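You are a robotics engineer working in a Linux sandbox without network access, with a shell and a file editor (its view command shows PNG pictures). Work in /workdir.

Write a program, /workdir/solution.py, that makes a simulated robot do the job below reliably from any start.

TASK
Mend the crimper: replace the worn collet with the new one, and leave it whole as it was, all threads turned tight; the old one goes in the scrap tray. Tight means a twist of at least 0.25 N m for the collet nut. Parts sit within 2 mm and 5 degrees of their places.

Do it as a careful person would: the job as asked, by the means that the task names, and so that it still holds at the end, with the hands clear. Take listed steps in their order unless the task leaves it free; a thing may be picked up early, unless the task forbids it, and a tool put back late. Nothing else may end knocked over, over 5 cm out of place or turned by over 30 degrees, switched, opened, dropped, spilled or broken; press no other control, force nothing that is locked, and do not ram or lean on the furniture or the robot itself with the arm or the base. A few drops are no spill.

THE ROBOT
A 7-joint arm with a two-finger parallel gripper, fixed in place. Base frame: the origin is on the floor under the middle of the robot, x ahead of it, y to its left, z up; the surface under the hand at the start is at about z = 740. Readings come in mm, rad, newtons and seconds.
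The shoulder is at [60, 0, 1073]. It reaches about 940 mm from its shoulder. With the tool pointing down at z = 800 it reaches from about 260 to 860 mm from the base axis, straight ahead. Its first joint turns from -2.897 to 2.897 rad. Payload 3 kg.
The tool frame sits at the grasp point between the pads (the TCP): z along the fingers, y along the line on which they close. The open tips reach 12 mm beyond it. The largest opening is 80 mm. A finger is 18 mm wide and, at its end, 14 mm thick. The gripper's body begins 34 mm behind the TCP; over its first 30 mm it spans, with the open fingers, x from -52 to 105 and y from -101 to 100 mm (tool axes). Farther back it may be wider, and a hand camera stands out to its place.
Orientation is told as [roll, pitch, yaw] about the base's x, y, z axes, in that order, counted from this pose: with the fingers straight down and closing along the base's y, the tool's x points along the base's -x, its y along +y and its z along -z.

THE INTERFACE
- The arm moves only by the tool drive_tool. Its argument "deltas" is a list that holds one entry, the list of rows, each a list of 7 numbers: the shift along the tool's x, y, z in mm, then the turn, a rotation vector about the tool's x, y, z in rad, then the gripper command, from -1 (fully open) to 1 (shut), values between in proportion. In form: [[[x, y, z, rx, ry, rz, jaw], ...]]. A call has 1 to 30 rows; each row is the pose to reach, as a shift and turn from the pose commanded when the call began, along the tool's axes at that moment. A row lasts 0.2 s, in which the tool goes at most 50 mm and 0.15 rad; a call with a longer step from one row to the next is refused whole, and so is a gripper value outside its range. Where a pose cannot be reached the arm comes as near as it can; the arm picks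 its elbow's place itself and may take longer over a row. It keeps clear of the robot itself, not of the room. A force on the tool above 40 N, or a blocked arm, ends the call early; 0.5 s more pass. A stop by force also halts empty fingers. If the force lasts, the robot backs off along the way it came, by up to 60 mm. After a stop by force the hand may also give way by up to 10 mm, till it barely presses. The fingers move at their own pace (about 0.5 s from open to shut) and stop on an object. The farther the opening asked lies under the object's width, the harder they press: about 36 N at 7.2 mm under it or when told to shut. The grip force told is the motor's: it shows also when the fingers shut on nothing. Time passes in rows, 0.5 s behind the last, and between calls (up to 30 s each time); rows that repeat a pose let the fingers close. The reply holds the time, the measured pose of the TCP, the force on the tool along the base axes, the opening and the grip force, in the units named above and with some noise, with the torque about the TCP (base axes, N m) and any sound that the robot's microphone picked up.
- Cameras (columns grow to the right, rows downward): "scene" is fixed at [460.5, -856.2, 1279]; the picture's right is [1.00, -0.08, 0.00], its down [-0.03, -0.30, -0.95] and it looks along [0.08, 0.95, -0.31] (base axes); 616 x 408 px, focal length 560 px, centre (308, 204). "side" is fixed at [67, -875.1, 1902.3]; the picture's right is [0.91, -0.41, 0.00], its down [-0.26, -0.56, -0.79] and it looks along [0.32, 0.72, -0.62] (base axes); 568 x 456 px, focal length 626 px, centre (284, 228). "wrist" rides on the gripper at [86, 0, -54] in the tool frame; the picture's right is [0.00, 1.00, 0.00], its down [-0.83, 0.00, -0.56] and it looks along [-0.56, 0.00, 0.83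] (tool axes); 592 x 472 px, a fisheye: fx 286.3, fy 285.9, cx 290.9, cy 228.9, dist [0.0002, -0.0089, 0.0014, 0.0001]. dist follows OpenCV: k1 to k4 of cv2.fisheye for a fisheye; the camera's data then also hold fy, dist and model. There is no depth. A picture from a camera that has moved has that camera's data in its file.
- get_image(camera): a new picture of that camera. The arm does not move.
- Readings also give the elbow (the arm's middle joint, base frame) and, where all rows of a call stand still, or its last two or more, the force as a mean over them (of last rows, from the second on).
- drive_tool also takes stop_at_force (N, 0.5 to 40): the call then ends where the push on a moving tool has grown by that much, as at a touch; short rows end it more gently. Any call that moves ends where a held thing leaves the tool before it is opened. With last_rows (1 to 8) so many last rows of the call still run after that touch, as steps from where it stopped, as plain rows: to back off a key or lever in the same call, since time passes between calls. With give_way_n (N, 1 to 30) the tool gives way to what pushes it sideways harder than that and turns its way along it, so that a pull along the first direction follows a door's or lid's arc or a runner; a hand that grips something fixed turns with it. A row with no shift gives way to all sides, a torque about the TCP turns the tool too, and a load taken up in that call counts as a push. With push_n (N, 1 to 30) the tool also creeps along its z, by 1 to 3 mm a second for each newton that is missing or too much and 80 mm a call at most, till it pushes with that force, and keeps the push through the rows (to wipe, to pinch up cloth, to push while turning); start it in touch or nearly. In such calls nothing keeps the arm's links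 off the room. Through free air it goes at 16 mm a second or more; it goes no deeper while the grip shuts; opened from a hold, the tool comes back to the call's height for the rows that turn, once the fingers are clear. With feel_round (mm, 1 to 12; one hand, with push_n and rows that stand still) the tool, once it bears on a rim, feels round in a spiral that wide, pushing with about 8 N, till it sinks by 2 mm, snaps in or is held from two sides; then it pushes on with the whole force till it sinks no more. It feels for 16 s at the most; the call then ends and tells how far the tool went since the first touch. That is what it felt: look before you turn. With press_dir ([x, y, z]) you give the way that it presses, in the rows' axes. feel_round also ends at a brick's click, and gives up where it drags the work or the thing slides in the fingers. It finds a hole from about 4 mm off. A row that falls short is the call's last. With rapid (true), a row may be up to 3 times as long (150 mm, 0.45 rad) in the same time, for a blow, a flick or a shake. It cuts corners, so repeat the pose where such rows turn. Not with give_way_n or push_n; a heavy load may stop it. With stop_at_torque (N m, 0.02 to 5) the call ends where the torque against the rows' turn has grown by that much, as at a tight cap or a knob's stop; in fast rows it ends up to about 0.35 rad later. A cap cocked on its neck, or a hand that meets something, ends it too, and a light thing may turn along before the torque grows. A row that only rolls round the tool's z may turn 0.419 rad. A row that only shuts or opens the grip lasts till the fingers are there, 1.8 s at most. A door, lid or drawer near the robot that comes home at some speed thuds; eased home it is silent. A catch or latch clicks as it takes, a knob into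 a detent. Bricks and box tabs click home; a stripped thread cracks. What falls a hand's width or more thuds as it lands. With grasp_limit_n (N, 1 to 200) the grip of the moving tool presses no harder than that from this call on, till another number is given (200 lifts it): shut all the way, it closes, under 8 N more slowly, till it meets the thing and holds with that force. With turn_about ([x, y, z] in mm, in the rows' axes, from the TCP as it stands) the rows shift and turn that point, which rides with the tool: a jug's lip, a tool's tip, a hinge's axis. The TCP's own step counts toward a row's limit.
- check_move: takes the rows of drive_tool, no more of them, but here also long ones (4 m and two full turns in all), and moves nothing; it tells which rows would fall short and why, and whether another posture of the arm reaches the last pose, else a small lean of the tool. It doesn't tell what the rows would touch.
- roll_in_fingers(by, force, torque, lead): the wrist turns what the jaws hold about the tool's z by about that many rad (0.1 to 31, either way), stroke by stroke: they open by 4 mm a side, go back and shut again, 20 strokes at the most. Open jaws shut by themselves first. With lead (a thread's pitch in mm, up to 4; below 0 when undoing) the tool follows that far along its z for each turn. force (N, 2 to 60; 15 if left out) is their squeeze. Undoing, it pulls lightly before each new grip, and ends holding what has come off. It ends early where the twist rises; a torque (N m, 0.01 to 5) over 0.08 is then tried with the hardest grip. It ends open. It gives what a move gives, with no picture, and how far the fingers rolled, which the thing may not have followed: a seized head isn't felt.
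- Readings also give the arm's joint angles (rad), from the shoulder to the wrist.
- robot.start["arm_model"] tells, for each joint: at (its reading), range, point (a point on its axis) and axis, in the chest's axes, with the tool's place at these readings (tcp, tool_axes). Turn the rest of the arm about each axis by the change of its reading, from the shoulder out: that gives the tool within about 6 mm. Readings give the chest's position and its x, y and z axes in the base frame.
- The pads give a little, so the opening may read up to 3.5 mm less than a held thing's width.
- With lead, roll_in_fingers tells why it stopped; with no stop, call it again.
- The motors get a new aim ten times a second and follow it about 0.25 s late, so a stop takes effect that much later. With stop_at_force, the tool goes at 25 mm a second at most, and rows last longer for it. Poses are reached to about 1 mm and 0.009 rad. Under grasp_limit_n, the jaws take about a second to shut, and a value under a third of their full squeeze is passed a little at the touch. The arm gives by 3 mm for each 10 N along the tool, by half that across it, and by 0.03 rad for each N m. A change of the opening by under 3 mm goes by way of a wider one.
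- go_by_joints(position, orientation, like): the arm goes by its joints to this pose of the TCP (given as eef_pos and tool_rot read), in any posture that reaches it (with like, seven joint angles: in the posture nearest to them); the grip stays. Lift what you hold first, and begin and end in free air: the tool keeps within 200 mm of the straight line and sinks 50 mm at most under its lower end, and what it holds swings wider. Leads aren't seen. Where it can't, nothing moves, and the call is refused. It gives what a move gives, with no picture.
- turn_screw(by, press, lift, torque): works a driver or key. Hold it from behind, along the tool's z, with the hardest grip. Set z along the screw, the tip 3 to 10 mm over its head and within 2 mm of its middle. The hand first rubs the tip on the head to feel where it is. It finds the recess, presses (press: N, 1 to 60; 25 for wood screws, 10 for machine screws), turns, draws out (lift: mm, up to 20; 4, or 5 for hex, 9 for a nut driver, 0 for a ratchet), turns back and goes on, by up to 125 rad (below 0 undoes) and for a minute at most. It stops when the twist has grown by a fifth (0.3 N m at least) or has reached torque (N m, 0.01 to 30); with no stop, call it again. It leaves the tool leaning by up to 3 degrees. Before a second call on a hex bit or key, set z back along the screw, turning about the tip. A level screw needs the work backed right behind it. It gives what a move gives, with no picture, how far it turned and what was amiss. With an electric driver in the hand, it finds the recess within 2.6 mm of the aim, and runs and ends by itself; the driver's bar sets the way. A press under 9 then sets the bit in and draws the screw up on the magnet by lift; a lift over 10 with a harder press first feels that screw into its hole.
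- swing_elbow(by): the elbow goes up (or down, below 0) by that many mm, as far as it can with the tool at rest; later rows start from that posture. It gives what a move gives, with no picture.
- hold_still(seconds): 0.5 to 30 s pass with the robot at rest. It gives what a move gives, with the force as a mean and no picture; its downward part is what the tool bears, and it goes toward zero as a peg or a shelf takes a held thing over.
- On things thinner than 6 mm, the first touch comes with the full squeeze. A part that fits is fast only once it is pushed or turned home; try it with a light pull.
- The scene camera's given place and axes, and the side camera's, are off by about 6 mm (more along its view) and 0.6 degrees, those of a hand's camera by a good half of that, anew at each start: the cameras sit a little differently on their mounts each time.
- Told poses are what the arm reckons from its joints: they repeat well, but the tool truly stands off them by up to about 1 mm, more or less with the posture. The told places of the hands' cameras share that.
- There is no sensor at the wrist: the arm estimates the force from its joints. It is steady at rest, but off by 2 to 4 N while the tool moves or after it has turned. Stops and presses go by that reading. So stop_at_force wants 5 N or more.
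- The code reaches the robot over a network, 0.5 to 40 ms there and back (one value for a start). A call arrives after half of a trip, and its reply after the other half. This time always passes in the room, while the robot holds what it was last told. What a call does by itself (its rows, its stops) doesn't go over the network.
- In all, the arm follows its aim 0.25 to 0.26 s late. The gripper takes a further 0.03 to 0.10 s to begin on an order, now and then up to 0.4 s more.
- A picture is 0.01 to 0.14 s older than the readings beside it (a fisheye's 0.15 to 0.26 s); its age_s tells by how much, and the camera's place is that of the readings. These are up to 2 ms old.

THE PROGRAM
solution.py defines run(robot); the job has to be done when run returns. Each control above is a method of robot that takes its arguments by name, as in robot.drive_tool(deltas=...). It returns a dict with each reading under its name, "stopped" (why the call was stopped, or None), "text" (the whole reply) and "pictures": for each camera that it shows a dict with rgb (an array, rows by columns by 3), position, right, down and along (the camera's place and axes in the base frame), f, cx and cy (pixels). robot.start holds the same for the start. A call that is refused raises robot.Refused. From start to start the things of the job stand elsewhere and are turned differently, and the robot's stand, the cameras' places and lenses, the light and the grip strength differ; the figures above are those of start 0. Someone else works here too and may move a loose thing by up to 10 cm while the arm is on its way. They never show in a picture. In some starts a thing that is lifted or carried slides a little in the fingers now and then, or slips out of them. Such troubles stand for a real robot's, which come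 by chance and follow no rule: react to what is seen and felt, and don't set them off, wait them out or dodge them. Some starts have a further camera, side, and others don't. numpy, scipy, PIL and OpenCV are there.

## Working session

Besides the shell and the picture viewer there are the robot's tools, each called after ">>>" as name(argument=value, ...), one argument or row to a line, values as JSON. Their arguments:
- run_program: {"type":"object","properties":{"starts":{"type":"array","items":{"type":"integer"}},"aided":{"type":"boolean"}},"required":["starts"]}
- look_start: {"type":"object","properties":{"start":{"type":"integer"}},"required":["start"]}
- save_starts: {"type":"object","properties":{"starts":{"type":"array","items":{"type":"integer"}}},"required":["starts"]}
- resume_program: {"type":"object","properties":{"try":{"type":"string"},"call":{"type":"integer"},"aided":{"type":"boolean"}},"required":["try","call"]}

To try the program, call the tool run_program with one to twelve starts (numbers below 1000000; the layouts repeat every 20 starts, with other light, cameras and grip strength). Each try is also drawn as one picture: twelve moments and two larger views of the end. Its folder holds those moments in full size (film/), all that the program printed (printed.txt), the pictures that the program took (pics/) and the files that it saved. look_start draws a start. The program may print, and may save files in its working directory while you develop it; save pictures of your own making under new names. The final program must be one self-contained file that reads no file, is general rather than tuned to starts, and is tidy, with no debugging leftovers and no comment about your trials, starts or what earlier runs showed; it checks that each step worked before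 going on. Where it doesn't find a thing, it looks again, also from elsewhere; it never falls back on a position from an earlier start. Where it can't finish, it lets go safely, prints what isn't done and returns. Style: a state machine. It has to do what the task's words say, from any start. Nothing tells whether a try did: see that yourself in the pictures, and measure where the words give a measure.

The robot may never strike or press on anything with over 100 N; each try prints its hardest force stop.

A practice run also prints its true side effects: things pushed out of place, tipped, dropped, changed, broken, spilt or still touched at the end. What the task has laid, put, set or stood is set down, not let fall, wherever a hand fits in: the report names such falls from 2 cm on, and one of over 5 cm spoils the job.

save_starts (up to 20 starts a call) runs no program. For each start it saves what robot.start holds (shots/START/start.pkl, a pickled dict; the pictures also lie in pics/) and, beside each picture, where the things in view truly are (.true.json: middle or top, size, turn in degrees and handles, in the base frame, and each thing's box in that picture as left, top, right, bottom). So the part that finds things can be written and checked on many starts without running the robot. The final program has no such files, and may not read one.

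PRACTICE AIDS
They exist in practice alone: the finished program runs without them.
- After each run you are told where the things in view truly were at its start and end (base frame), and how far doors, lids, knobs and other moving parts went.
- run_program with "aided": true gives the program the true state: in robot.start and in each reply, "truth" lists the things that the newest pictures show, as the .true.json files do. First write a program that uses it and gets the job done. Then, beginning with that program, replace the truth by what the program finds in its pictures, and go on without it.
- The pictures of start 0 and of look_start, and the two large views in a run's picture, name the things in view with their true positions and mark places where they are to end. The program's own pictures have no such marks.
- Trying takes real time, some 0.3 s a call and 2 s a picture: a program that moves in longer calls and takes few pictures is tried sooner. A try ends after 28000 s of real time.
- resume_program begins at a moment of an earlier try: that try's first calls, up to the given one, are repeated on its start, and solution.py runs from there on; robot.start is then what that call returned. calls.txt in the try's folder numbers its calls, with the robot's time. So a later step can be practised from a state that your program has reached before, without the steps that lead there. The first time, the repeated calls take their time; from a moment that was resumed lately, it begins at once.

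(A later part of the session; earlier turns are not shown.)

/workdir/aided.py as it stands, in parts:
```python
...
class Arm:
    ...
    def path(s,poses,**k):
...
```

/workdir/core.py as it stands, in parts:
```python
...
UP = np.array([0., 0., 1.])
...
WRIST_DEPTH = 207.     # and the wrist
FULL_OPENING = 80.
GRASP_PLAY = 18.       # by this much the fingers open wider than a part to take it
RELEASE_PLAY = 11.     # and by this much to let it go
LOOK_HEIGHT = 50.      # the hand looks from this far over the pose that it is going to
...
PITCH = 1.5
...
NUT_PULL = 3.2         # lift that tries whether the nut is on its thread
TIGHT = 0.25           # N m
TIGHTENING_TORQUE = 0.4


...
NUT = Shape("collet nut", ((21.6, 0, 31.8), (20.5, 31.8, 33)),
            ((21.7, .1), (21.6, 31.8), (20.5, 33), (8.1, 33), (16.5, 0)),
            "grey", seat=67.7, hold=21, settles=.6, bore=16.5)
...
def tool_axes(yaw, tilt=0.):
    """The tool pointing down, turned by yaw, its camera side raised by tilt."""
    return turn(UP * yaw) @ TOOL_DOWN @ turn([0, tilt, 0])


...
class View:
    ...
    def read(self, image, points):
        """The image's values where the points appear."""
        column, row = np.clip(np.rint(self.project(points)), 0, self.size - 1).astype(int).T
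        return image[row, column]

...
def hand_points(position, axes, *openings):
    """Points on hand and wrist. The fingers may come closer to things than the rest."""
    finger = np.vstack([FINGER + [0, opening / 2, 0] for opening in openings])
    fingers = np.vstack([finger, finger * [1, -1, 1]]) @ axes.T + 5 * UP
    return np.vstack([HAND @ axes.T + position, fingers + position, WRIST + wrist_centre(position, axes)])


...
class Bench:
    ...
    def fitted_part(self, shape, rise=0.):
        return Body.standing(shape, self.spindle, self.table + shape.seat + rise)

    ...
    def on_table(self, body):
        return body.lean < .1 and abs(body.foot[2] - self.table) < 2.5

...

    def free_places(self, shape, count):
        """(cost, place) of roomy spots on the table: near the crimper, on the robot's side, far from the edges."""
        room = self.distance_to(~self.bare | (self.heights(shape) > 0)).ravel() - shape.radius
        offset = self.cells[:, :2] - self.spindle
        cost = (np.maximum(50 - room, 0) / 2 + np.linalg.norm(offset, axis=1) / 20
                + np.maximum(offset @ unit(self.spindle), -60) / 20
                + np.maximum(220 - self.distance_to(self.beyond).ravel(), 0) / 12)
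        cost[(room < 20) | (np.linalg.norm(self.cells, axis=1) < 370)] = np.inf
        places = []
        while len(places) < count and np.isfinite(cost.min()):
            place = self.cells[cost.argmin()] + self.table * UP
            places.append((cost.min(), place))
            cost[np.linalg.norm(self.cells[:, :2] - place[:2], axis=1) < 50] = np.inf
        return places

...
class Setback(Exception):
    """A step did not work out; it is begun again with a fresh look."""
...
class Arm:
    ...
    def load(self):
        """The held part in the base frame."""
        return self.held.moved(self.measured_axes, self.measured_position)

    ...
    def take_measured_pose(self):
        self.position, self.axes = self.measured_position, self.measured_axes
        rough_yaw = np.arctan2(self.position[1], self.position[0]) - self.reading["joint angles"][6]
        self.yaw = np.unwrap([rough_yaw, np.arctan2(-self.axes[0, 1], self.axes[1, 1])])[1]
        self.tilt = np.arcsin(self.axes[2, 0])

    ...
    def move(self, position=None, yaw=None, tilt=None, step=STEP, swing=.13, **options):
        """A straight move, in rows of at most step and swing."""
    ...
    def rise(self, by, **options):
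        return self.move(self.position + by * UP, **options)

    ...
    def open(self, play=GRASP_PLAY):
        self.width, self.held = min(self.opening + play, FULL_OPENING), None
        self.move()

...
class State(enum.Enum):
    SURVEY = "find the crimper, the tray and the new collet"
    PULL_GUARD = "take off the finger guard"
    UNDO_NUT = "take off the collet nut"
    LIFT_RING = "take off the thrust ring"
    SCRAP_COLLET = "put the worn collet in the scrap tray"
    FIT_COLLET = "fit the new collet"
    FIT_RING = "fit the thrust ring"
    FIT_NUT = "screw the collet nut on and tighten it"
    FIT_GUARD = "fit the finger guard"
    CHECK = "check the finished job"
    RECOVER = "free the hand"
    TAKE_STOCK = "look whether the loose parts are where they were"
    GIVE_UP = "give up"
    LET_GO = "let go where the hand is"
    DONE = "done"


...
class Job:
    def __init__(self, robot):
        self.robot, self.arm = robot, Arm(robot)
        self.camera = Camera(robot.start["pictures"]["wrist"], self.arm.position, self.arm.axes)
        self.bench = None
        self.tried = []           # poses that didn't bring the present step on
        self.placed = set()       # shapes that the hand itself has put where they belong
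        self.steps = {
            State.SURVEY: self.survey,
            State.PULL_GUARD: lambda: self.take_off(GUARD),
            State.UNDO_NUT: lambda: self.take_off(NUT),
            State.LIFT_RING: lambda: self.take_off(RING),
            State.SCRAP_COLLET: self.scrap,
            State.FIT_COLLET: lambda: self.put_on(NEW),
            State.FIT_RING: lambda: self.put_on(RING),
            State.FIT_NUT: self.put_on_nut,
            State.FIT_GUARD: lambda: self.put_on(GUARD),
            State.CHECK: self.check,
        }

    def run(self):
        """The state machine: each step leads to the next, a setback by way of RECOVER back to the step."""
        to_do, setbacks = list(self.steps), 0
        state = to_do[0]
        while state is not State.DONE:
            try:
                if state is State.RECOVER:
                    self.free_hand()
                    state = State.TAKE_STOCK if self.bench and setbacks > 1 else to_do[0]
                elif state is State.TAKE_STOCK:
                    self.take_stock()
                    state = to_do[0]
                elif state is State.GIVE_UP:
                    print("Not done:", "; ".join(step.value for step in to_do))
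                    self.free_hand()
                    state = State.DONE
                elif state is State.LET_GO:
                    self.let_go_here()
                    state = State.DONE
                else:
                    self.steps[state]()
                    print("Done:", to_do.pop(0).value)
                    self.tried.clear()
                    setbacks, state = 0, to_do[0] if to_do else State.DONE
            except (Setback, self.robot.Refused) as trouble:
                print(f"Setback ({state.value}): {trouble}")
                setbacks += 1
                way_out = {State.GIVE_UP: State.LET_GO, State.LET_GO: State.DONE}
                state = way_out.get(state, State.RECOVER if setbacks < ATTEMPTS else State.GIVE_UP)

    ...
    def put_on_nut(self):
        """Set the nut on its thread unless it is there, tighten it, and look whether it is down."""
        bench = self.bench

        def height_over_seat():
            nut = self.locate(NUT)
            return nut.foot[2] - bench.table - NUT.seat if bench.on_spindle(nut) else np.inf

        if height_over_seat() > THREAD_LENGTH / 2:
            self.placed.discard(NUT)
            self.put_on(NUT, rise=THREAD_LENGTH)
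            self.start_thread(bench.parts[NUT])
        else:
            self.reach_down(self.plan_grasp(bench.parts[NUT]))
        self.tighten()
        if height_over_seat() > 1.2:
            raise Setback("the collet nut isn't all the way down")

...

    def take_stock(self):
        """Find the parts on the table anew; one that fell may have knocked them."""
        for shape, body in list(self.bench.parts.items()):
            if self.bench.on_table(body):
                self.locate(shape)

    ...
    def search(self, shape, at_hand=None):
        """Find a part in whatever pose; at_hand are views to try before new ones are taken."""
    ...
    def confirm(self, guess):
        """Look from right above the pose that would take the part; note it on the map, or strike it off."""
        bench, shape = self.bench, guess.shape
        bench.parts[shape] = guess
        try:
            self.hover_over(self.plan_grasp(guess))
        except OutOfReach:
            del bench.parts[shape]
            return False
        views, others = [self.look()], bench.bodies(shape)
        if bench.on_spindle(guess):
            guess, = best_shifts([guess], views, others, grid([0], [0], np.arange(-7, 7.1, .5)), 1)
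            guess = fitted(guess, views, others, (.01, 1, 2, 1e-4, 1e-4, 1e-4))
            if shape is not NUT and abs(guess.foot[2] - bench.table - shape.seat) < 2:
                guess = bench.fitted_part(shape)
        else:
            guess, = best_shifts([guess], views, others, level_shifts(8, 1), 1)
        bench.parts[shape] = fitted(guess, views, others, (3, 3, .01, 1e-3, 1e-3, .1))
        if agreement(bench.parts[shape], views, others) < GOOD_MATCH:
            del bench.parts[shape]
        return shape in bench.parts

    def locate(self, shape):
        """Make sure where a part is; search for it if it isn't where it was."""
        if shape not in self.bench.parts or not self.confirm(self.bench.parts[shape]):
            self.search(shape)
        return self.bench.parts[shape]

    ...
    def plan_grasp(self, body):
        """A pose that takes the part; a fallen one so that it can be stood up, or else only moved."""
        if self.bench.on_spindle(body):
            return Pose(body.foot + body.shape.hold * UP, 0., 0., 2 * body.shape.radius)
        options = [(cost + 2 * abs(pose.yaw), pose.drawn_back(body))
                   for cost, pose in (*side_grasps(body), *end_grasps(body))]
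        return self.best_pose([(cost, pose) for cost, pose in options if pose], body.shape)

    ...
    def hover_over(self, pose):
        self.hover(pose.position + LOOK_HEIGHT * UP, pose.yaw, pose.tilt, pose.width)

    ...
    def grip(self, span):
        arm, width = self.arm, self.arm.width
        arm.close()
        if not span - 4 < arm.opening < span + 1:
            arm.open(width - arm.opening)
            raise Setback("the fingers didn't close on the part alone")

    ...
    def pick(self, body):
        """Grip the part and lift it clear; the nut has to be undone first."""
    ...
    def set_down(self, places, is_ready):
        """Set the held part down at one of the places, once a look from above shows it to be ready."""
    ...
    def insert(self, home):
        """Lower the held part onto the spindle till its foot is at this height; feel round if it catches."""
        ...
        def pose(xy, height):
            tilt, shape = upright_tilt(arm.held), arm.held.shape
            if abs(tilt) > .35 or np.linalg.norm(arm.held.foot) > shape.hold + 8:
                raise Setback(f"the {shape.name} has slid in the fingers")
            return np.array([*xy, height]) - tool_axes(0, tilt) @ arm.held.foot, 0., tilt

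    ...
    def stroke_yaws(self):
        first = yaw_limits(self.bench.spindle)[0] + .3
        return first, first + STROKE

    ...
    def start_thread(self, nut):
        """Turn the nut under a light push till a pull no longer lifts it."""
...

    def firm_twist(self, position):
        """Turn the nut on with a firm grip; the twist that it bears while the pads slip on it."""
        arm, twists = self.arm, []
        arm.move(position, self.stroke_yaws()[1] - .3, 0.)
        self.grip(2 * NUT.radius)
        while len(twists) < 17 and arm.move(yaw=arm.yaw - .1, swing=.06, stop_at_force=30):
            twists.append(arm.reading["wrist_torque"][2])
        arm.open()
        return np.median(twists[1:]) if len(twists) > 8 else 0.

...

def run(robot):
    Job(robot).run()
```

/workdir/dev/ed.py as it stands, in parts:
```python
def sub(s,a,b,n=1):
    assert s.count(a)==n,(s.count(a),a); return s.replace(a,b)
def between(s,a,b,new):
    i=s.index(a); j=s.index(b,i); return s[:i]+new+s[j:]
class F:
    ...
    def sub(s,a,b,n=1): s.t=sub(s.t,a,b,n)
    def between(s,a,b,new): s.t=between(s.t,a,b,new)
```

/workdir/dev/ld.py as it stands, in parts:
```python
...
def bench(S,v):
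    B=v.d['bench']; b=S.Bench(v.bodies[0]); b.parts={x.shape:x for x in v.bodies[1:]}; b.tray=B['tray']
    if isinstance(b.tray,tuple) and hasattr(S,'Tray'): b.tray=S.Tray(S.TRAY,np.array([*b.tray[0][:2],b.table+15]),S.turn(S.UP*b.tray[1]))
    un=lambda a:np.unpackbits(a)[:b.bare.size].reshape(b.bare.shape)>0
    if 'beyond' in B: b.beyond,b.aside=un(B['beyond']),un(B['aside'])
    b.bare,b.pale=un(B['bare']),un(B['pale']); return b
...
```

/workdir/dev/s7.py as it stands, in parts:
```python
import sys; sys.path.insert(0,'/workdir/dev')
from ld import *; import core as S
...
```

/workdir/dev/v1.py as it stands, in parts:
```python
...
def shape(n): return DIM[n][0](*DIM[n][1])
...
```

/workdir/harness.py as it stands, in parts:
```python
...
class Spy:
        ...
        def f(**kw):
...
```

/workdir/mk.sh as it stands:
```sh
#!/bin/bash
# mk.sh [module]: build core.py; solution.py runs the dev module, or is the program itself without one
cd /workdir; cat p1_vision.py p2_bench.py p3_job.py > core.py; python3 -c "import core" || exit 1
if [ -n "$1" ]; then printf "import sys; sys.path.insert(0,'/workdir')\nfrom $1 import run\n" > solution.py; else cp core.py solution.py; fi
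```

View /workdir/pics/t.png

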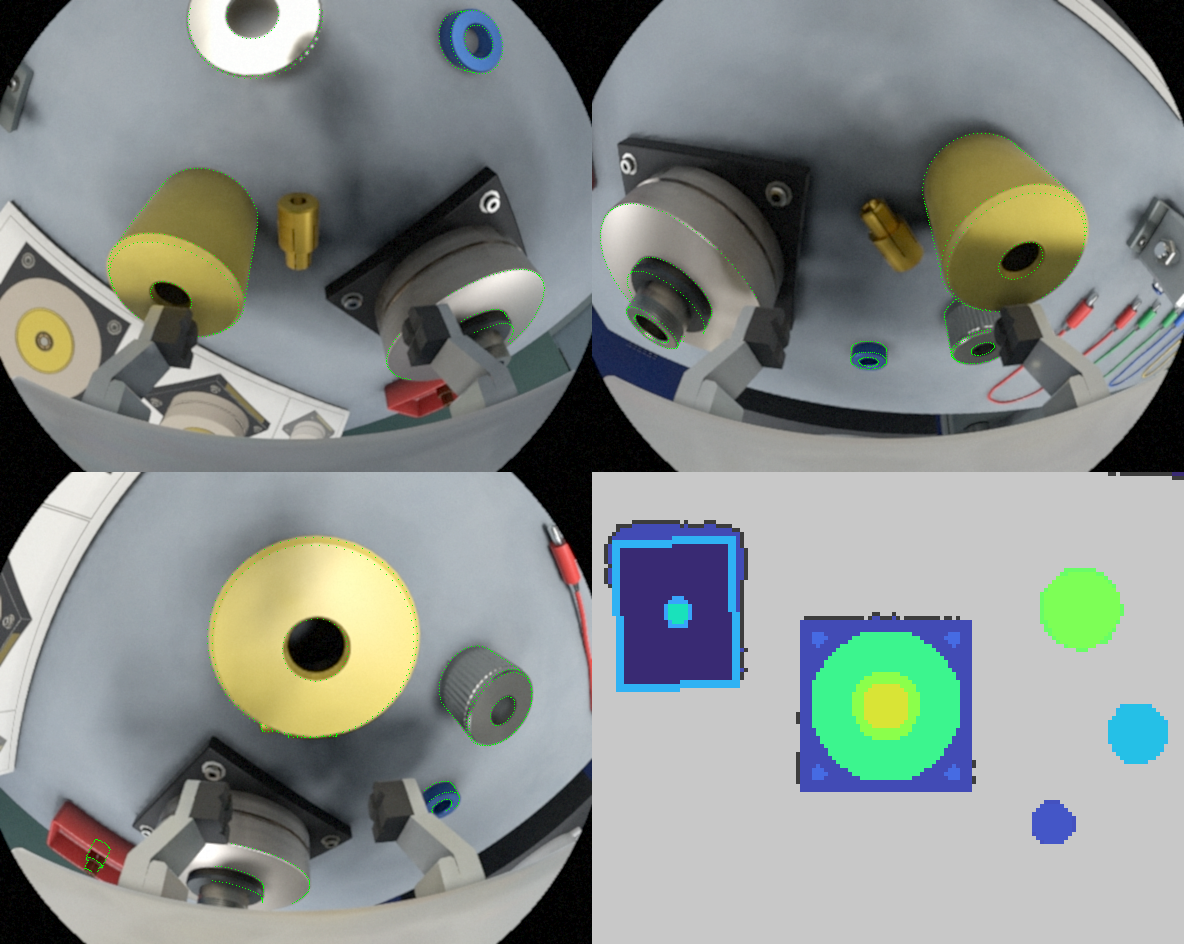

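```bash
cd /workdir && grep -n "has slid" -B8 -A14 runs/068_start14/log.txt | cut -c1-210; grep -n "met something" -B6 -A3 runs/068_start11/log.txt | cut -c1-200; cat dev/ed.py
```

```text
106-  #79 hold [ 0.92 -0.05  9.34] -0.151 0.73 err [0.68 0.3  0.03] true tilt 0
107-    touch True foot [510.68 320.93 824.83] lean 0.01 yaw 0.00 tilt -0.15 t 798.3
108-  #80 locate thrust ring [509.3  320.88 831.37] lean 0.00 0.85 err [-0.7   0.88  0.37] true tilt 0
109-Done: fit the thrust ring
110-  #81 locate collet nut [407.81 193.57 756.87] lean 0.00 0.71 err [-0.19  0.57  0.87] true tilt 0
111-  #82 locate collet nut [407.8  193.55 756.87] lean 0.00 0.69 err [-0.2   0.55  0.87] true tilt 0
112-    take [-0.    0.    4.33] [ 0. -0. -1.] o 42.8 yaw -0.00 tilt 0.00
113-  #83 hold [ 0.59  0.03 14.12] -0.006 0.74 err [-0.09  0.47  0.88] true tilt 0
114:Setback (screw the collet nut on and tighten it): the collet nut has slid in the fingers
115-  #84 hold [ 0.57 -0.02 14.12] -0.006 0.74 err [-0.5   0.04  0.48] true tilt 0
116-    touch True foot [610.28 194.51 740.78] lean 0.00 yaw -0.00 tilt -0.01 t 840.4
117-  #85 locate collet nut [610.71 194.58 756.87] lean 0.00 0.75 err [-0.29  0.58  0.87] true tilt 0
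118-  #86 locate collet nut [611.28 194.42 756.87] lean 0.00 0.79 err [0.28 0.42 0.87] true tilt 0
119-    take [0.18 0.   4.3 ] [ 0.15 -0.   -0.99] o 42.8 yaw -0.00 tilt 0.15
120-  #87 hold [0.5  0.05 4.31] 0.150 0.75 err [-0.04  0.54  0.92] true tilt 0
121-    touch True foot [510.1  320.45 813.91] lean 0.00 yaw 0.00 tilt 0.15 t 873.0
122-  #88 locate collet nut [510.38 320.23 829.51] lean 0.00 0.82 err [ 0.38  0.23 -0.49] true tilt 0
123-    roll 17.802 None [509.9, 320.2, 829.1] [0.0, 0.007, -1.763] 
124-    roll 5.253 the grip shut on nothing [513.3, 351.5, 828.1] [-0.002, 0.004, -1.447] 
125-    !  stopped in row 9: the force on the tool passed its limit at 54 N (the readings are from af [496.2, 355.9, 827.9] o 60.5 t 1036.5
126-Setback (screw the collet nut on and tighten it): the arm was stopped in row 9: the force on the tool passed its limit at 54 N (the readings are from after the stop); the commanded pose is now the measured 
127-  #89 locate finger guard [509.39 173.67 769.37] lean 0.00 0.82 err [0.39 0.67 0.37] true tilt 0
128-  #90 locate collet nut [510.37 320.19 824.42] lean 0.00 0.77 err [0.37 0.19 0.42] true tilt 0
43-  #32 tray holds False False
44-  #34 candidates [('0.53', [571.0, 315.0, 749.0]), ('0.51', [571.0, 314.0, 749.0]), ('0.38', [570.0, 315.0, 748.0])]
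45-  #37 inspect [570.83 314.54 748.99] [ 0.91 -0.42  0.07] True
46-  #37 search worn collet [570.99 314.28 749.28] [ 0.9  -0.43  0.01] err [-0.01  0.28 -0.72] true tilt 90
47-  #37 locate worn collet [570.99 314.28 749.28] lean 1.56 0.64 err [-0.01  0.28 -0.72] true tilt 90
48-    TOUCH empty [568.17 308.38 769.3 ] 756.041076416016
49:Setback (put the worn collet in the scrap tray): the fingers met something on their way down
50-  #38 locate new collet [649.18 114.29 758.54] lean 0.00 0.79 err [ 0.18  0.29 -0.46] true tilt 0
51-  #39 locate finger guard [507.74  73.54 768.54] lean 0.00 0.79 err [-0.26  0.54 -0.46] true tilt 0
52-  #40 locate collet nut [403.76  69.98 755.78] lean 0.00 0.65 err [ 0.76 -0.02 -0.22] true tilt 0
53-  #41 locate thrust ring [381.83 220.99 745.54] lean 0.00 0.83 err [-0.17 -0.01 -0.46] true tilt 0
54-  #42 candidates [('0.62', [572.0, 316.0, 749.0]), ('0.58', [571.0, 316.0, 749.0]), ('0.43', [560.0, 325.0, 769.0])]
55-  #42 tray holds False False
56-  #43 locate worn collet [571.76 315.94 749.28] lean 1.56 0.62 err [-0.24  0.94 -0.72] true tilt 90
57-    TOUCH empty [568.42 308.98 766.2 ] 754.7438989212807
58:Setback (put the worn collet in the scrap tray): the fingers met something on their way down
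59-  #44 locate new collet [649.3  114.45 758.54] lean 0.00 0.75 err [ 0.3   0.45 -0.46] true tilt 0
60-  #45 locate finger guard [507.82  73.34 768.54] lean 0.00 0.79 err [-0.18  0.34 -0.46] true tilt 0
61-  #46 locate collet nut [403.6   69.62 755.78] lean 0.00 0.68 err [ 0.6  -0.38 -0.22] true tilt 0
def sub(s,a,b,n=1):
    assert s.count(a)==n,(s.count(a),a); return s.replace(a,b)
def between(s,a,b,new):
    i=s.index(a); j=s.index(b,i); return s[:i]+new+s[j:]
class F:
    def __init__(s,n): s.p='/workdir/'+{1:'p1_vision.py',2:'p2_bench.py',3:'p3_job.py'}.get(n,n); s.t=open(s.p).read()
    def __enter__(s): return s
    def __exit__(s,e,*a):
        if e is None: open(s.p,'w').write(s.t)
    def sub(s,a,b,n=1): s.t=sub(s.t,a,b,n)
    def between(s,a,b,new): s.t=between(s.t,a,b,new)
```

```bash
cd /workdir && grep -h "^    roll" runs/0[3-6]*/log.txt | sed 's/\[.*//' | awk '{$2="";print}' | sort | uniq -c; grep -l "shut on nothing" runs/*/log.txt; for r in 052_start28 053_start42 053_start48; do echo == $r; cat runs/$r/printed.txt | cut -c1-220; done; head -5 runs/068_start14/calls.txt; grep -n "roll_in" -A3 -B3 runs/068_start14/calls.txt
```

```text
     64 roll  None
      3 roll  the force on the tool passed its limit at 40 N (the readings are from after the stop); the commanded pose is now the measured one
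      1 roll  the grip shut on nothing
     46 roll  the twist at the wrist rose to the torque asked for
runs/068_start14/log.txt
== 052_start28
Done: find the crimper, the tray and the new collet
Done: take off the finger guard
Done: take off the collet nut
Done: take off the thrust ring
Done: put the worn collet in the scrap tray
Done: fit the new collet
Done: fit the thrust ring
Twist on the collet nut: 0.43 N m
Done: screw the collet nut on and tighten it
Done: fit the finger guard
Done: check the finished job
== 053_start42
Done: find the crimper, the tray and the new collet
Done: take off the finger guard
Done: take off the collet nut
Setback (take off the thrust ring): the thrust ring slipped out of the fingers
Done: take off the thrust ring
Done: put the worn collet in the scrap tray
Done: fit the new collet
Done: fit the thrust ring
Twist on the collet nut: 0.40 N m
Done: screw the collet nut on and tighten it
Done: fit the finger guard
Done: check the finished job
== 053_start48
Done: find the crimper, the tray and the new collet
Done: take off the finger guard
Done: take off the collet nut
Done: take off the thrust ring
Done: put the worn collet in the scrap tray
Done: fit the new collet
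Done: fit the thrust ring
Twist on the collet nut: 0.50 N m
Done: screw the collet nut on and tighten it
Done: fit the finger guard
Done: check the finished job
1 1.0 s drive_tool
2 2.3 s drive_tool
3 3.6 s hold_still
4 3.6 s get_image
5 5.5 s drive_tool
594-594 904.9 s drive_tool
595-595 906.0 s drive_tool
596-596 908.9 s drive_tool
597:597 977.8 s roll_in_fingers
598-598 981.9 s drive_tool
599:599 1034.3 s roll_in_fingers
600-600 1036.5 s drive_tool
601-601 1037.8 s drive_tool
602-602 1038.1 s check_move
--
612-612 1048.5 s drive_tool
613-613 1051.5 s drive_tool
614-614 1052.8 s drive_tool
615:615 1084.8 s roll_in_fingers
616-616 1087.3 s drive_tool
617-617 1088.6 s drive_tool
618-618 1089.7 s drive_tool
```

```bash
cd /workdir && python - <<'E'
import glob,re,numpy as np,pickle
out=[]
for run in sorted(glob.glob('runs/0[3-6]*')):
    try: L=open(run+'/log.txt').read().split('\n')
    except: continue
    c=[l for l in L if 'calibrated' in l]
    if not c: continue
    sp=np.array([float(x) for x in re.search(r'\[(.*?)\]',c[0])[1].split()])
    for l in L:
        if l.startswith('    roll'):
            p=np.array(eval(re.search(r'\[.*?\]',l)[0])); out.append((np.linalg.norm((p-sp)[:2]),run[5:],l[9:120]))
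print(len(out))
for o in sorted(out)[-14:]: print('%.1f'%o[0],*o[1:])
for n in (87,88):
    d=pickle.load(open(glob.glob('runs/068_start14/x_%03d_*.pkl'%n)[0],'rb')); print(d['last']['joint angles'],d['last']['eef_pos'],d['last']['elbow'])
E
```

```text
110
1.3 049_start9 17.628 None [611.1, 369.8, 830.9] [0.0, -0.007, -1.587] 
1.6 044_start17 2.513 the twist at the wrist rose to the torque asked for [558.7, 269.3, 831.4] [0.0, 0.005, 0.407] 
1.7 040_start1 2.513 the twist at the wrist rose to the torque asked for [510.9, 271.3, 830.9] [0.0, 0.0, 0.895] 
1.9 051_start18 3.194 the force on the tool passed its limit at 40 N (the readings are from after the stop); the commanded pose
2.1 044_start12 6.004 None [611.6, 269.6, 834.7] [0.005, 0.01, 0.238] 
2.1 033_start9 9.25 None [611.6, 370.5, 831.8] [-0.002, 0.005, 0.197] 
2.3 068_start10 6.004 None [561.5, 220.0, 835.2] [0.0, -0.004, 0.462] 
3.6 057_start5 6.004 None [657.2, 169.5, 834.0] [0.0, -0.005, -0.094] 
3.7 040_start5 6.004 None [657.0, 169.7, 834.1] [0.003, 0.0, -0.025] 
4.0 068_start18 6.004 None [612.2, 223.3, 834.5] [-0.005, 0.005, -2.393] 
6.2 057_start0 6.004 None [614.6, 323.8, 831.8] [0.0, -0.003, 0.579] 
7.3 033_start9 5.149 the twist at the wrist rose to the torque asked for [615.4, 374.0, 832.7] [-0.005, -0.009, 0.751] 
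11.2 048_start6 6.004 None [498.6, 319.5, 832.6] [-0.004, 0.009, -0.053] 
31.3 068_start14 5.253 the grip shut on nothing [513.3, 351.5, 828.1] [-0.002, 0.004, -1.447] 
[1.382, 0.49, -0.817, 2.082, 0.557, 0.922, 0.218] [511.1, 320.5, 884.1] [156.0, 183.9, 1325.2]
[1.471, 0.449, -0.853, 2.187, 0.52, 0.719, 0.264] [510.3, 320.5, 885.1] [139.9, 178.9, 1334.0]
```

```bash
cd /workdir && for r in $(grep -l "^    roll" runs/0[4-6]*/log.txt); do echo "$(echo $r | cut -d/ -f2) $(grep '^    roll\|^Twist' $r | sed 's/the twist at the wrist rose to the torque asked for/TW/; s/the force on.*measured one/FORCE/; s/Twist on the collet nut://; s/\] \[.*//; s/    roll//' | tr '\n' '|')"; done | cut -c1-220
```

```text
040_start1  17.802 None [509.8, 269.3, 830.5| 2.513 TW [510.9, 271.3, 830.9| 0.62 N m|
040_start17  17.802 None [560.3, 269.8, 831.0| 2.147 TW [560.2, 269.9, 831.0| 0.48 N m|
040_start2  17.802 None [560.0, 370.2, 829.8| 2.286 TW [560.0, 369.8, 828.7| 0.35 N m|
040_start5  17.802 None [661.0, 169.0, 832.5| 6.004 None [657.0, 169.7, 834.1| 0.48 N m|
040_start7  17.802 None [460.6, 369.4, 832.3| 2.147 TW [460.9, 369.4, 832.4| 0.44 N m|
044_start1  17.977 None [510.1, 270.0, 831.4| 1.396 TW [509.8, 269.4, 830.8| 0.45 N m|
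044_start10  17.802 None [560.2, 219.2, 833.4| 4.52 TW [560.1, 218.8, 833.3| 0.28 N m| 0.017 TW [560.0, 218.6, 828.0| 0.41 N m|
044_start12  17.802 None [609.8, 269.4, 831.8| 6.004 None [611.6, 269.6, 834.7| 0.45 N m|
044_start17  17.802 None [560.4, 270.4, 832.1| 2.513 TW [558.7, 269.3, 831.4| 0.38 N m|
044_start4  17.977 None [509.6, 169.0, 831.4| 1.571 FORCE [509.7, 169.1, 831.2| 0.40 N m|
044_start7  17.802 None [460.6, 369.4, 831.7| 2.147 TW [460.9, 369.6, 831.3| 0.41 N m|
048_start0  17.802 None [609.9, 320.4, 830.3| 2.339 TW [610.1, 320.6, 830.1| 0.41 N m|
048_start11  17.977 None [510.3, 220.2, 830.3| 2.443 TW [510.0, 219.6, 829.2| 0.41 N m|
048_start2  17.802 None [560.2, 369.5, 829.3| 2.147 TW [560.3, 370.7, 829.3| 0.32 N m|
048_start5  17.802 None [660.5, 169.0, 832.0| 3.7 TW [659.7, 169.8, 831.9| 0.44 N m|
048_start6  17.802 None [509.7, 320.6, 828.9| 6.004 None [498.6, 319.5, 832.6| 0.45 N m|
049_start14  17.802 None [510.1, 320.3, 829.8| 3.927 TW [510.3, 320.4, 831.2| 0.43 N m|
049_start16  17.802 None [560.2, 219.9, 831.1| 2.967 TW [560.4, 220.7, 831.1| 0.43 N m|
049_start18  17.802 None [610.0, 219.7, 829.3| 2.269 TW [611.1, 220.5, 828.5| 0.38 N m|
049_start3  17.802 None [610.3, 320.5, 830.4| 2.81 TW [610.3, 320.5, 830.8| 0.38 N m|
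049_start8  17.977 None [510.4, 170.6, 829.9| 3.875 TW [509.6, 170.1, 831.8| 0.33 N m|
049_start9  17.628 None [611.1, 369.8, 830.9| 2.182 TW [610.4, 369.8, 830.5| 0.48 N m|
051_start0  17.802 None [609.7, 320.1, 830.7| 6.004 None [610.7, 320.0, 833.5| 0.43 N m|
051_start14  17.802 None [510.2, 320.3, 828.9| 2.164 TW [510.1, 320.3, 828.9| 0.33 N m|
051_start18  17.802 None [609.9, 219.6, 830.5| 3.194 FORCE [611.4, 218.4, 831.3| 0.42 N m|
051_start19  17.977 None [510.3, 170.4, 831.2| 5.411 TW [509.6, 169.9, 832.0| 0.46 N m|
051_start2  17.802 None [559.9, 369.7, 830.8| 2.164 TW [559.8, 369.4, 830.3| 0.41 N m|
051_start4  17.977 None [509.2, 168.7, 830.9| 5.253 None [509.6, 169.2, 837.2| 0.43 N m|
051_start7  17.802 None [460.5, 369.4, 831.8| 1.449 TW [460.7, 369.5, 830.9| 0.38 N m|
051_start8  17.104 None [509.6, 170.4, 831.4| 2.95 TW [509.6, 169.9, 831.0| 0.38 N m|
056_start43  17.802 None [610.4, 320.4, 831.2| 4.66 TW [610.0, 320.7, 831.8| 0.47 N m|
057_start0  17.802 None [609.6, 320.3, 830.4| 6.004 None [614.6, 323.8, 831.8| 0.29 N m| 0.454 TW [610.6, 319.7, 828.3| 0.48 N m|
057_start1  17.802 None [509.9, 269.7, 829.3| 2.583 TW [509.9, 269.6, 828.9| 0.36 N m|
057_start12  17.802 None [609.8, 269.3, 832.4| 2.164 TW [609.7, 269.0, 832.2| 0.49 N m|
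057_start2  17.802 None [560.2, 369.5, 829.9| 2.164 TW [560.2, 370.0, 829.2| 0.49 N m|
057_start3  17.802 None [610.4, 320.1, 830.8| 2.147 TW [610.5, 320.3, 830.1| 0.46 N m|
057_start5  17.802 None [660.7, 169.0, 832.9| 6.004 None [657.2, 169.5, 834.0| 0.33 N m|
057_start6  17.802 None [509.6, 320.0, 829.1| 2.409 TW [509.8, 320.2, 829.0| 0.52 N m|
068_start10  17.802 None [560.0, 218.9, 832.6| 6.004 None [561.5, 220.0, 835.2| 0.36 N m|
068_start11  17.977 None [511.2, 220.7, 830.2| 1.501 TW [510.3, 219.9, 829.8| 0.36 N m|
068_start13  17.802 None [510.4, 269.5, 829.8| 4.66 TW [510.5, 269.6, 831.9| 0.35 N m|
068_start14  17.802 None [509.9, 320.2, 829.1| 5.253 the grip shut on nothing [513.3, 351.5, 828.1| 4.084 TW [509.7, 320.5, 831.2| 0.49 N m|
068_start16  17.802 None [560.0, 219.1, 830.7| 1.396 TW [560.3, 219.7, 830.3| 0.39 N m|
068_start17  17.802 None [560.2, 269.3, 830.2| 6.004 None [560.2, 269.7, 834.0| 0.38 N m|
068_start18  17.802 None [610.2, 219.7, 830.5| 6.004 None [612.2, 223.3, 834.5| 0.35 N m|
```

```bash
cd /workdir && cat > /tmp/e.py <<'E'
import sys; sys.path.insert(0,'/workdir/dev')
from ed import *
with F(1) as f:
    f.sub('''TIGHT = 0.25           # N m
TIGHTENING_TORQUE = 0.4
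''','''RUN_DOWN = 16.         # turn of the nut that ends short of its seat
TIGHT = 0.25           # N m
''')
    f.sub('''FULL_OPENING = 80.
''','''HAND_ROOM = 150.       # a part this far from another leaves the hand room to take that one
FULL_OPENING = 80.
''')
with F(2) as f:
    f.sub('''    def free_places(self, shape, count):''','''    def blocker(self, pose, wanted):
        """The parked part, if any, that the hand would come down on when it takes the wanted one in this pose."""
        points = hand_points(pose.position, tool_axes(pose.yaw, pose.tilt), pose.span + 2, pose.width)
        for body in self.parts.values():
            over = np.linalg.norm(points[:, :2] - body.centre[:2], axis=1) < body.shape.radius + 3
            gives_way = self.on_table(body) and (body.top > wanted.top or not self.on_table(wanted))
            if gives_way and (points[over, 2] < body.top + 1).any():
                return body
        return None

    def free_places(self, shape, count):''')
with F(3) as f:
    f.sub('''    TAKE_STOCK = "look whether''','''    MAKE_ROOM = "move a parked part out of the hand's way"
    TAKE_STOCK = "look whether''')
    f.sub('''        self.steps = {
''','''        self.jam = None           # a parked part that is in the way, and the part that the hand is after
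        self.steps = {
''')
    f.sub('''                    state = State.TAKE_STOCK if self.bench and setbacks > 1 else to_do[0]
''','''                    in_doubt = self.bench and setbacks > 1
                    state = State.MAKE_ROOM if self.jam else State.TAKE_STOCK if in_doubt else to_do[0]
                elif state is State.MAKE_ROOM:
                    self.make_room()
                    state = to_do[0]
''')
    f.sub('''    def take_stock(self):''','''    def make_room(self):
        """Park the part that is in the way well off the one that the hand is after."""
        (blocker, wanted), self.jam = self.jam, None
        self.pick(self.locate(blocker.shape))
        self.set_down(lambda: [(cost, place) for cost, place in self.bench.free_places(blocker.shape, 32)
                               if np.linalg.norm((place - wanted.centre)[:2]) > HAND_ROOM], self.is_free)

    def take_stock(self):''')
    f.sub('''            self.hover_over(self.plan_grasp(guess))
        except OutOfReach:
            del bench.parts[shape]
            return False
''','''            pose = self.plan_grasp(guess)
        except OutOfReach:
            del bench.parts[shape]
            return False
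        blocker = bench.blocker(pose, guess)
        if blocker:
            self.jam = blocker, guess
            raise Setback(f"the {blocker.shape.name} is in the way of the {shape.name}")
        self.hover_over(pose)
''')
    f.sub('''            self.start_thread(bench.parts[NUT])
        else:''','''            self.start_thread(bench.parts[NUT])
            self.run_down()
        else:''')
    f.between('''    def firm_twist(self, position):''','''def run(robot):''','''    def run_down(self):
        """Roll the nut down its thread till it is nearly seated."""
        arm = self.arm
        arm.move(yaw=np.mean(self.stroke_yaws()))
        arm.reading = self.robot.roll_in_fingers(by=RUN_DOWN, lead=PITCH)
        arm.take_measured_pose()
        if np.linalg.norm(arm.position[:2] - self.bench.spindle) > 5:
            raise Setback("the fingers wandered off the collet nut")

    def firm_twist(self, position):
        """Turn the nut on with a firm grip; the twist that it bears for most of that stroke."""
        arm, twists = self.arm, []
        arm.move(position, self.stroke_yaws()[1] - .3, 0.)
        self.grip(2 * NUT.radius)
        while len(twists) < 17 and arm.move(yaw=arm.yaw - .1, swing=.06, stop_at_force=30):
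            twists.append(arm.reading["wrist_torque"][2])
        arm.open()
        return np.median(twists[1:]) if len(twists) > 8 else 0.

    def tighten(self):
        """Turn the nut on, stroke by stroke, till it has borne well over the twist asked for in two of them."""
        seated, twists = self.bench.fitted_part(NUT), []
        for _ in range(12):
            twists.append(self.firm_twist(seated.foot + NUT.hold * UP))
            if sum(twist > 1.2 * TIGHT for twist in twists) == 2:
                print(f"Twist on the collet nut: {max(twists):.2f} N m")
                self.bench.parts[NUT] = seated
                self.arm.rise(LOOK_HEIGHT, step=15)
                return
        raise Setback("the collet nut doesn't come tight")


''')
E
python /tmp/e.py && ./mk.sh res; grep -n "gives_way\|wanted" core.py | head -20; grep -n "def breakaway" -A12 harness.py | head -3; grep -n "get_image" runs/068_start48/calls.txt | sed -n 38,43p; grep -n "get_image" runs/068_start4/calls.txt | sed -n 23,26p; grep -n "get_image" runs/068_start14/calls.txt | sed -n 86,89p; ls runs/068_start4/x_02[3-5]*pkl
```

```text
747:    def blocker(self, pose, wanted):
748:        """The parked part, if any, that the hand would come down on when it takes the wanted one in this pose."""
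752:            gives_way = self.on_table(body) and (body.top > wanted.top or not self.on_table(wanted))
753:            if gives_way and (points[over, 2] < body.top + 1).any():
833:    """No pose of the hand does what is wanted."""
1169:        (blocker, wanted), self.jam = self.jam, None
1172:                               if np.linalg.norm((place - wanted.centre)[:2]) > HAND_ROOM], self.is_free)
88:def breakaway(robot,job,forces=(8,12,16,20,24,28,34,200)):
89-    """dev: undo strokes of 0.5 rad with rising grip; prints how far the nut followed"""
90-    arm=job.arm; b=job.bench; P=np.array([*b.spindle,b.table+S.NUT.seat+S.NUT.hold])
277:277 424.4 s get_image
281:281 434.2 s get_image
284:284 441.5 s get_image
288:288 445.2 s get_image
292:292 448.1 s get_image
301:301 460.4 s get_image
179:179 260.5 s get_image
193:193 280.0 s get_image
196:196 284.3 s get_image
200:200 291.6 s get_image
557:557 850.1 s get_image
568:568 865.2 s get_image
577:577 878.1 s get_image
606:606 1042.3 s get_image
runs/068_start4/x_023_confirm.pkl
runs/068_start4/x_024_lookouts.pkl
runs/068_start4/x_025_lookouts.pkl
```

```bash
cd /workdir && ls runs/068_start48/x_041*; echo '{"pkl":"/workdir/runs/068_start48/x_041_confirm.pkl","first":"FIT_COLLET","last":"CHECK","placed":["WORN"]}' > res.json; cat solution.py
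```

```text
runs/068_start48/x_041_confirm.pkl
runs/068_start48/x_041_confirm.png
import sys; sys.path.insert(0,'/workdir')
from res import run
```

>>> resume_program(
  try="068_start48",
  call=288,
  aided=true,
)

```text
start 48: the program ran to its end; ended at 942 s after 307 calls; force stops 0; side effects: none; picture: runs/069_start48/film.png
truly, at the start (base frame, mm): new collet middle [509.0, -7.0, 759.0], turned -118.0 degrees; collet nut middle [510.0, 170.0, 824.0], turned -90.0 degrees; finger guard middle [510.0, 170.0, 819.0], turned -90.0 degrees; worn collet middle [510.0, 170.0, 820.0], turned -90.0 degrees; scrap top [580.0, 325.0, 744.0], turned -90.0 degrees; red air hose middle [393.0, -160.0, 743.0]; red plug middle [509.0, -202.0, 746.0], turned -90.0 degrees; green air hose middle [393.0, -300.0, 743.0]; green plug middle [509.0, -258.0, 746.0], turned -90.0 degrees; red plug middle [509.0, -118.0, 746.0], turned -90.0 degrees; green plug middle [509.0, -342.0, 746.0], turned -90.0 degrees
truly, at the end (base frame, mm): new collet middle [510.0, 170.0, 820.0], turned -148.0 degrees; collet nut middle [510.0, 170.0, 824.0], turned 21.0 degrees; finger guard middle [510.0, 170.0, 819.0], turned -124.0 degrees; worn collet middle [578.0, 325.0, 763.0], turned -91.0 degrees; scrap top [580.0, 325.0, 744.0], turned -90.0 degrees; scrap tray middle [580.0, 325.0, 755.0], turned -90.0 degrees; red plug middle [509.0, -118.0, 746.0], turned -90.0 degrees; leaflet middle [768.0, 84.0, 873.0], turned -85.0 degrees; red air hose middle [393.0, -160.0, 743.0]
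Setback (fit the new collet): the finger guard is in the way of the new collet
Setback (fit the thrust ring): the finger guard is in the way of the thrust ring
Twist on the collet nut: 0.49 N m
sounds ['snap'] cpu 37
```

```bash
cd /workdir && cut -c1-170 runs/069_start48/log.txt; echo '{"pkl":"/workdir/runs/068_start4/x_024_lookouts.pkl","first":"FIT_COLLET","last":"CHECK","placed":["WORN"]}' > res.json
```

```text
Setback (fit the new collet): the finger guard is in the way of the new collet
  #1 locate finger guard [421.91  29.72 768.79] lean 0.00 0.86 err [-0.09 -0.28 -0.21] true tilt 0
    take [ 0.19  0.   12.51] [-0.  0. -1.] o 57.4 yaw -0.00 tilt 0.00
  #2 hold [-0.5   0.1  12.45] -0.001 0.89 err [ 0.4  -0.5   0.05] true tilt 0
    touch True foot [408.37 311.2  739.65] lean 0.00 yaw -0.00 tilt -0.00 t 475.2
  #3 locate new collet [500.92  69.93 749.62] lean 1.57 0.77 err [-0.08 -0.07 -0.38] true tilt 90
  #4 locate new collet [500.95  69.97 749.62] lean 1.57 0.80 err [-0.05 -0.03 -0.38] true tilt 90
    take [-0.33  0.    6.2 ] [-0.99 -0.    0.15] o 18.9 yaw 2.03 tilt -0.15
  #5 hold [-0.62  0.06  6.19] -1.717 0.77 err [ 0.01  0.34 -0.74] true tilt 90
    touch True foot [486.53   2.4  749.67] lean 1.57 yaw -0.40 tilt -0.15 t 516.1
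  #6 locate new collet [503.94  -5.08 749.69] lean 1.57 0.74 err [-0.06 -0.08 -0.31] true tilt 90
    take [-0.29  0.    6.71] [ 0.94 -0.   -0.34] o 18.9 yaw 2.74 tilt -0.35
  #7 hold [-0.47  0.08  6.71] 1.222 0.75 err [ 0.2   0.13 -0.07] true tilt 19
    touch True foot [488.55  37.04 742.94] lean 0.33 yaw -1.60 tilt 0.90 t 560.8
  #8 locate new collet [488.24  36.57 758.79] lean 0.00 0.72 err [-0.76  0.57 -0.21] true tilt 0
    take [-0.46  0.    9.01] [ 0.  0. -1.] o 18.9 yaw -0.00 tilt 0.00
  #9 hold [-0.43  0.03  9.01] 0.002 0.68 err [-0.09 -0.17  0.29] true tilt 0
    touch True foot [509.71 169.63 800.79] lean 0.00 yaw 0.00 tilt 0.00 t 590.4
  #10 locate new collet [509.58 169.55 819.79] lean 0.00 0.50 err [-0.42 -0.45 -0.21] true tilt 0
Done: fit the new collet
Setback (fit the thrust ring): the finger guard is in the way of the thrust ring
  #11 locate finger guard [408.6  310.94 768.79] lean 0.00 0.86 err [-0.4  -0.06 -0.21] true tilt 0
    take [-0.4   0.   12.51] [-0. -0. -1.] o 57.4 yaw -0.00 tilt 0.00
  #12 hold [-0.65  0.1  12.46] -0.001 0.86 err [-0.18 -0.13 -0.16] true tilt 0
    touch True foot [486.24  25.72 739.64] lean 0.00 yaw -0.00 tilt -0.00 t 624.3
  #13 locate thrust ring [380.5  219.7  745.79] lean 0.00 0.86 err [-0.5  -0.3  -0.21] true tilt 0
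    take [-0.3   0.    8.01] [ 0. -0. -1.] o 29.1 yaw -0.00 tilt 0.00
  #14 hold [-0.59 -0.    8.  ] 0.000 0.77 err [-0.21 -0.02 -0.7 ] true tilt 0
    touch True foot [510.29 169.57 824.7 ] lean 0.00 yaw 0.00 tilt 0.00 t 651.9
  #15 locate thrust ring [509.58 169.83 830.79] lean 0.00 0.87 err [-0.42 -0.17 -0.21] true tilt 0
Done: fit the thrust ring
  #16 locate collet nut [587.31  33.79 756.29] lean 0.00 0.76 err [-0.69 -0.21  0.29] true tilt 0
  #17 locate collet nut [587.34  33.82 756.29] lean 0.00 0.77 err [-0.66 -0.18  0.29] true tilt 0
    take [-1.27  0.    4.77] [ 0.15  0.   -0.99] o 42.8 yaw -0.00 tilt 0.15
  #18 hold [-1.81  0.    4.73] 0.152 0.79 err [ 0.27  0.2  -0.55] true tilt 0
    touch True foot [510.08 170.   812.75] lean 0.00 yaw 0.00 tilt 0.15 t 686.3
  #19 locate collet nut [509.99 169.84 829.23] lean 0.00 0.83 err [-0.01 -0.16 -0.77] true tilt 0
    roll 16.005 None [510.2, 169.6, 831.1] [0.005, 0.007, -0.182] 
Twist on the collet nut: 0.49 N m
  #20 locate collet nut [509.97 170.02 823.98] lean 0.00 0.80 err [-0.03  0.02 -0.02] true tilt 0
Done: screw the collet nut on and tighten it
  #21 locate finger guard [486.09  25.73 768.79] lean 0.00 0.88 err [ 0.09 -0.27 -0.21] true tilt 0
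    take [ 1.11  0.   13.01] [-0. -0. -1.] o 57.4 yaw -0.00 tilt 0.00
  #22 hold [ 0.8   0.12 12.96] -0.001 0.84 err [ 0.6  -0.4  -0.66] true tilt 0
    ! snap stopped in row 30: the force on the tool changed by as much as was asked; the commanded po [510.8, 169.9, 831.7] o 57.4 t 919.6
    touch True foot [509.9  169.83 789.75] lean 0.01 yaw 0.00 tilt -0.00 t 919.6
  #23 locate finger guard [509.67 170.11 818.79] lean 0.00 0.86 err [-0.33  0.11 -0.21] true tilt 0
Done: fit the finger guard
  #24 candidates [('0.67', [577.0, 325.0, 763.0]), ('0.67', [577.0, 325.0, 763.0]), ('0.37', [578.0, 325.0, 754.0])]
  #24 tray holds True err [-0.8   0.49  0.33] true tilt 0
  #25 locate finger guard [509.94 170.05 818.79] lean 0.00 0.86 err [-0.06  0.05 -0.21] true tilt 0
Done: check the finished job
```

>>> resume_program(
  try="068_start4",
  call=193,
  aided=true,
)

```text
start 4: the program ran to its end; ended at 762 s after 300 calls; force stops 1, the hardest at 40 N; side effects: none; picture: runs/070_start4/film.png
truly, at the start (base frame, mm): new collet middle [496.0, 69.0, 759.0], turned -113.0 degrees; collet nut middle [510.0, 170.0, 824.0], turned -90.0 degrees; finger guard middle [510.0, 170.0, 819.0], turned -90.0 degrees; scrap top [580.0, 325.0, 744.0], turned -90.0 degrees
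truly, at the end (base frame, mm): new collet middle [510.0, 170.0, 820.0], turned -178.0 degrees; collet nut middle [510.0, 170.0, 824.0], turned 24.0 degrees; finger guard middle [510.0, 170.0, 819.0], turned -90.0 degrees; worn collet middle [579.0, 326.0, 763.0], turned -90.0 degrees; scrap top [580.0, 325.0, 744.0], turned -90.0 degrees; scrap tray middle [580.0, 325.0, 755.0], turned -90.0 degrees; red plug middle [509.0, -118.0, 746.0], turned -90.0 degrees; red air hose middle [393.0, -160.0, 743.0]; leaflet middle [787.0, 99.0, 873.0], turned -93.0 degrees; red plug middle [509.0, -202.0, 746.0], turned -90.0 degrees
Setback (fit the new collet): the finger guard is in the way of the new collet
Twist on the collet nut: 0.35 N m
sounds ['snap'] cpu 29
```

```bash
cd /workdir && grep -n "40 N" -B5 -A6 runs/070_start4/log.txt | cut -c1-200; grep -n "roll_in" -A3 runs/070_start4/calls.txt
```

```text
18-  #13 hold [-0.76  0.37  8.8 ] -0.004 0.69 err [-0.29 -0.91 -1.39] true tilt 1
19-    touch True foot [509.72 169.75 799.61] lean 0.00 yaw 0.00 tilt -0.00 t 436.4
20-  #14 locate new collet [508.84 169.87 818.6 ] lean 0.00 0.52 err [-1.16 -0.13 -1.4 ] true tilt 0
21-Done: fit the new collet
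22-  #15 locate thrust ring [421.43  44.13 744.6 ] lean 0.00 0.85 err [-0.57  0.13 -1.4 ] true tilt 0
23:    !  stopped in row 13: the force on the tool passed its limit at 40 N (the readings are from a [421.1, 45.1, 752.7] o 47.7 t 451.7
24-    TOUCH empty [421.1  45.1 752.7] 753.095834131657
25-    take [0.2 0.  8. ] [-0.  0. -1.] o 29.1 yaw 0.40 tilt -0.00
26-  #16 hold [-0.88  0.26  7.98] -0.005 0.77 err [ 0.14 -0.61 -1.17] true tilt 0
27-    touch True foot [509.45 169.51 823.33] lean 0.00 yaw 0.00 tilt -0.00 t 466.9
28-  #17 locate thrust ring [508.29 169.63 829.6 ] lean 0.00 0.90 err [-0.71 -0.37 -1.4 ] true tilt 0
29-Done: fit the thrust ring
371:371 604.5 s roll_in_fingers
372-372 607.4 s drive_tool
373-373 608.5 s drive_tool
374-374 609.7 s drive_tool
```

```bash
cd /workdir && grep -h calibrated runs/0[4-6]*/log.txt | sed 's/.*calibrated \[//; s/\].*//' | awk '{printf "%.1f\n",$3-740}' | sort -n | uniq -c | tr '\n' ';'; echo; grep -h "passed its limit" runs/0[4-7]*/log.txt | sed 's/stopped in row [0-9]*: the force on the tool passed its limit at//; s/(the readings[^[]*//' | cut -c1-100; grep -c "TOUCH empty" runs/0[4-7]*/log.txt | grep -v ":0"
```

```text
      1 -1.6;      2 -1.4;      1 -1.2;      2 -0.9;      1 -0.8;      1 -0.7;      5 -0.5;      5 -0.4;      6 -0.3;      5 -0.2;     11 -0.1;      8 -0.0;      3 0.0;      4 0.1;      6 0.2;      2 0.3;      3 0.4;      2 0.6;      1 0.7;
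    !   40 N [509.3, 169.2, 828.1] o 18.9 t 450.1
    !   40 N [508.5, 169.2, 833.0] o 42.2 t 510.3
    roll 1.571 the force on the tool passed its limit at 40 N [509.7, 169.1, 831.2] [0.005, 0.005, -
    !   40 N [446.9, 281.2, 752.3] o 29.3 t 261.4
    roll 3.194 the force on the tool passed its limit at 40 N [611.4, 218.4, 831.3] [0.0, 0.0, -0.80
    !   40 N [381.4, 170.1, 753.1] o 29.2 t 219.3
    !   40 N [473.8, 174.4, 752.6] o 34.6 t 326.6
Setback (take off the thrust ring): the arm was  40 N 
    !   40 N [509.7, 169.2, 827.5] o 18.9 t 265.8
    !   40 N [421.9, 44.2, 752.9] o 48.0 t 280.8
    !   40 N [398.3, 278.0, 752.2] o 29.2 t 203.6
    !   54 N [496.2, 355.9, 827.9] o 60.5 t 1036.5
Setback (screw the collet nut on and tighten it): the arm was  54 N 
    !   40 N [500.9, 69.7, 763.8] o 37.5 t 453.4
    !   40 N [421.1, 45.1, 752.7] o 47.7 t 451.7
runs/040_start3/log.txt:2
runs/040_start8/log.txt:5
runs/048_start13/log.txt:3
runs/051_start4/log.txt:1
runs/051_start8/log.txt:6
runs/059_start25/log.txt:6
runs/068_start11/log.txt:3
runs/068_start48/log.txt:7
runs/070_start4/log.txt:1
```

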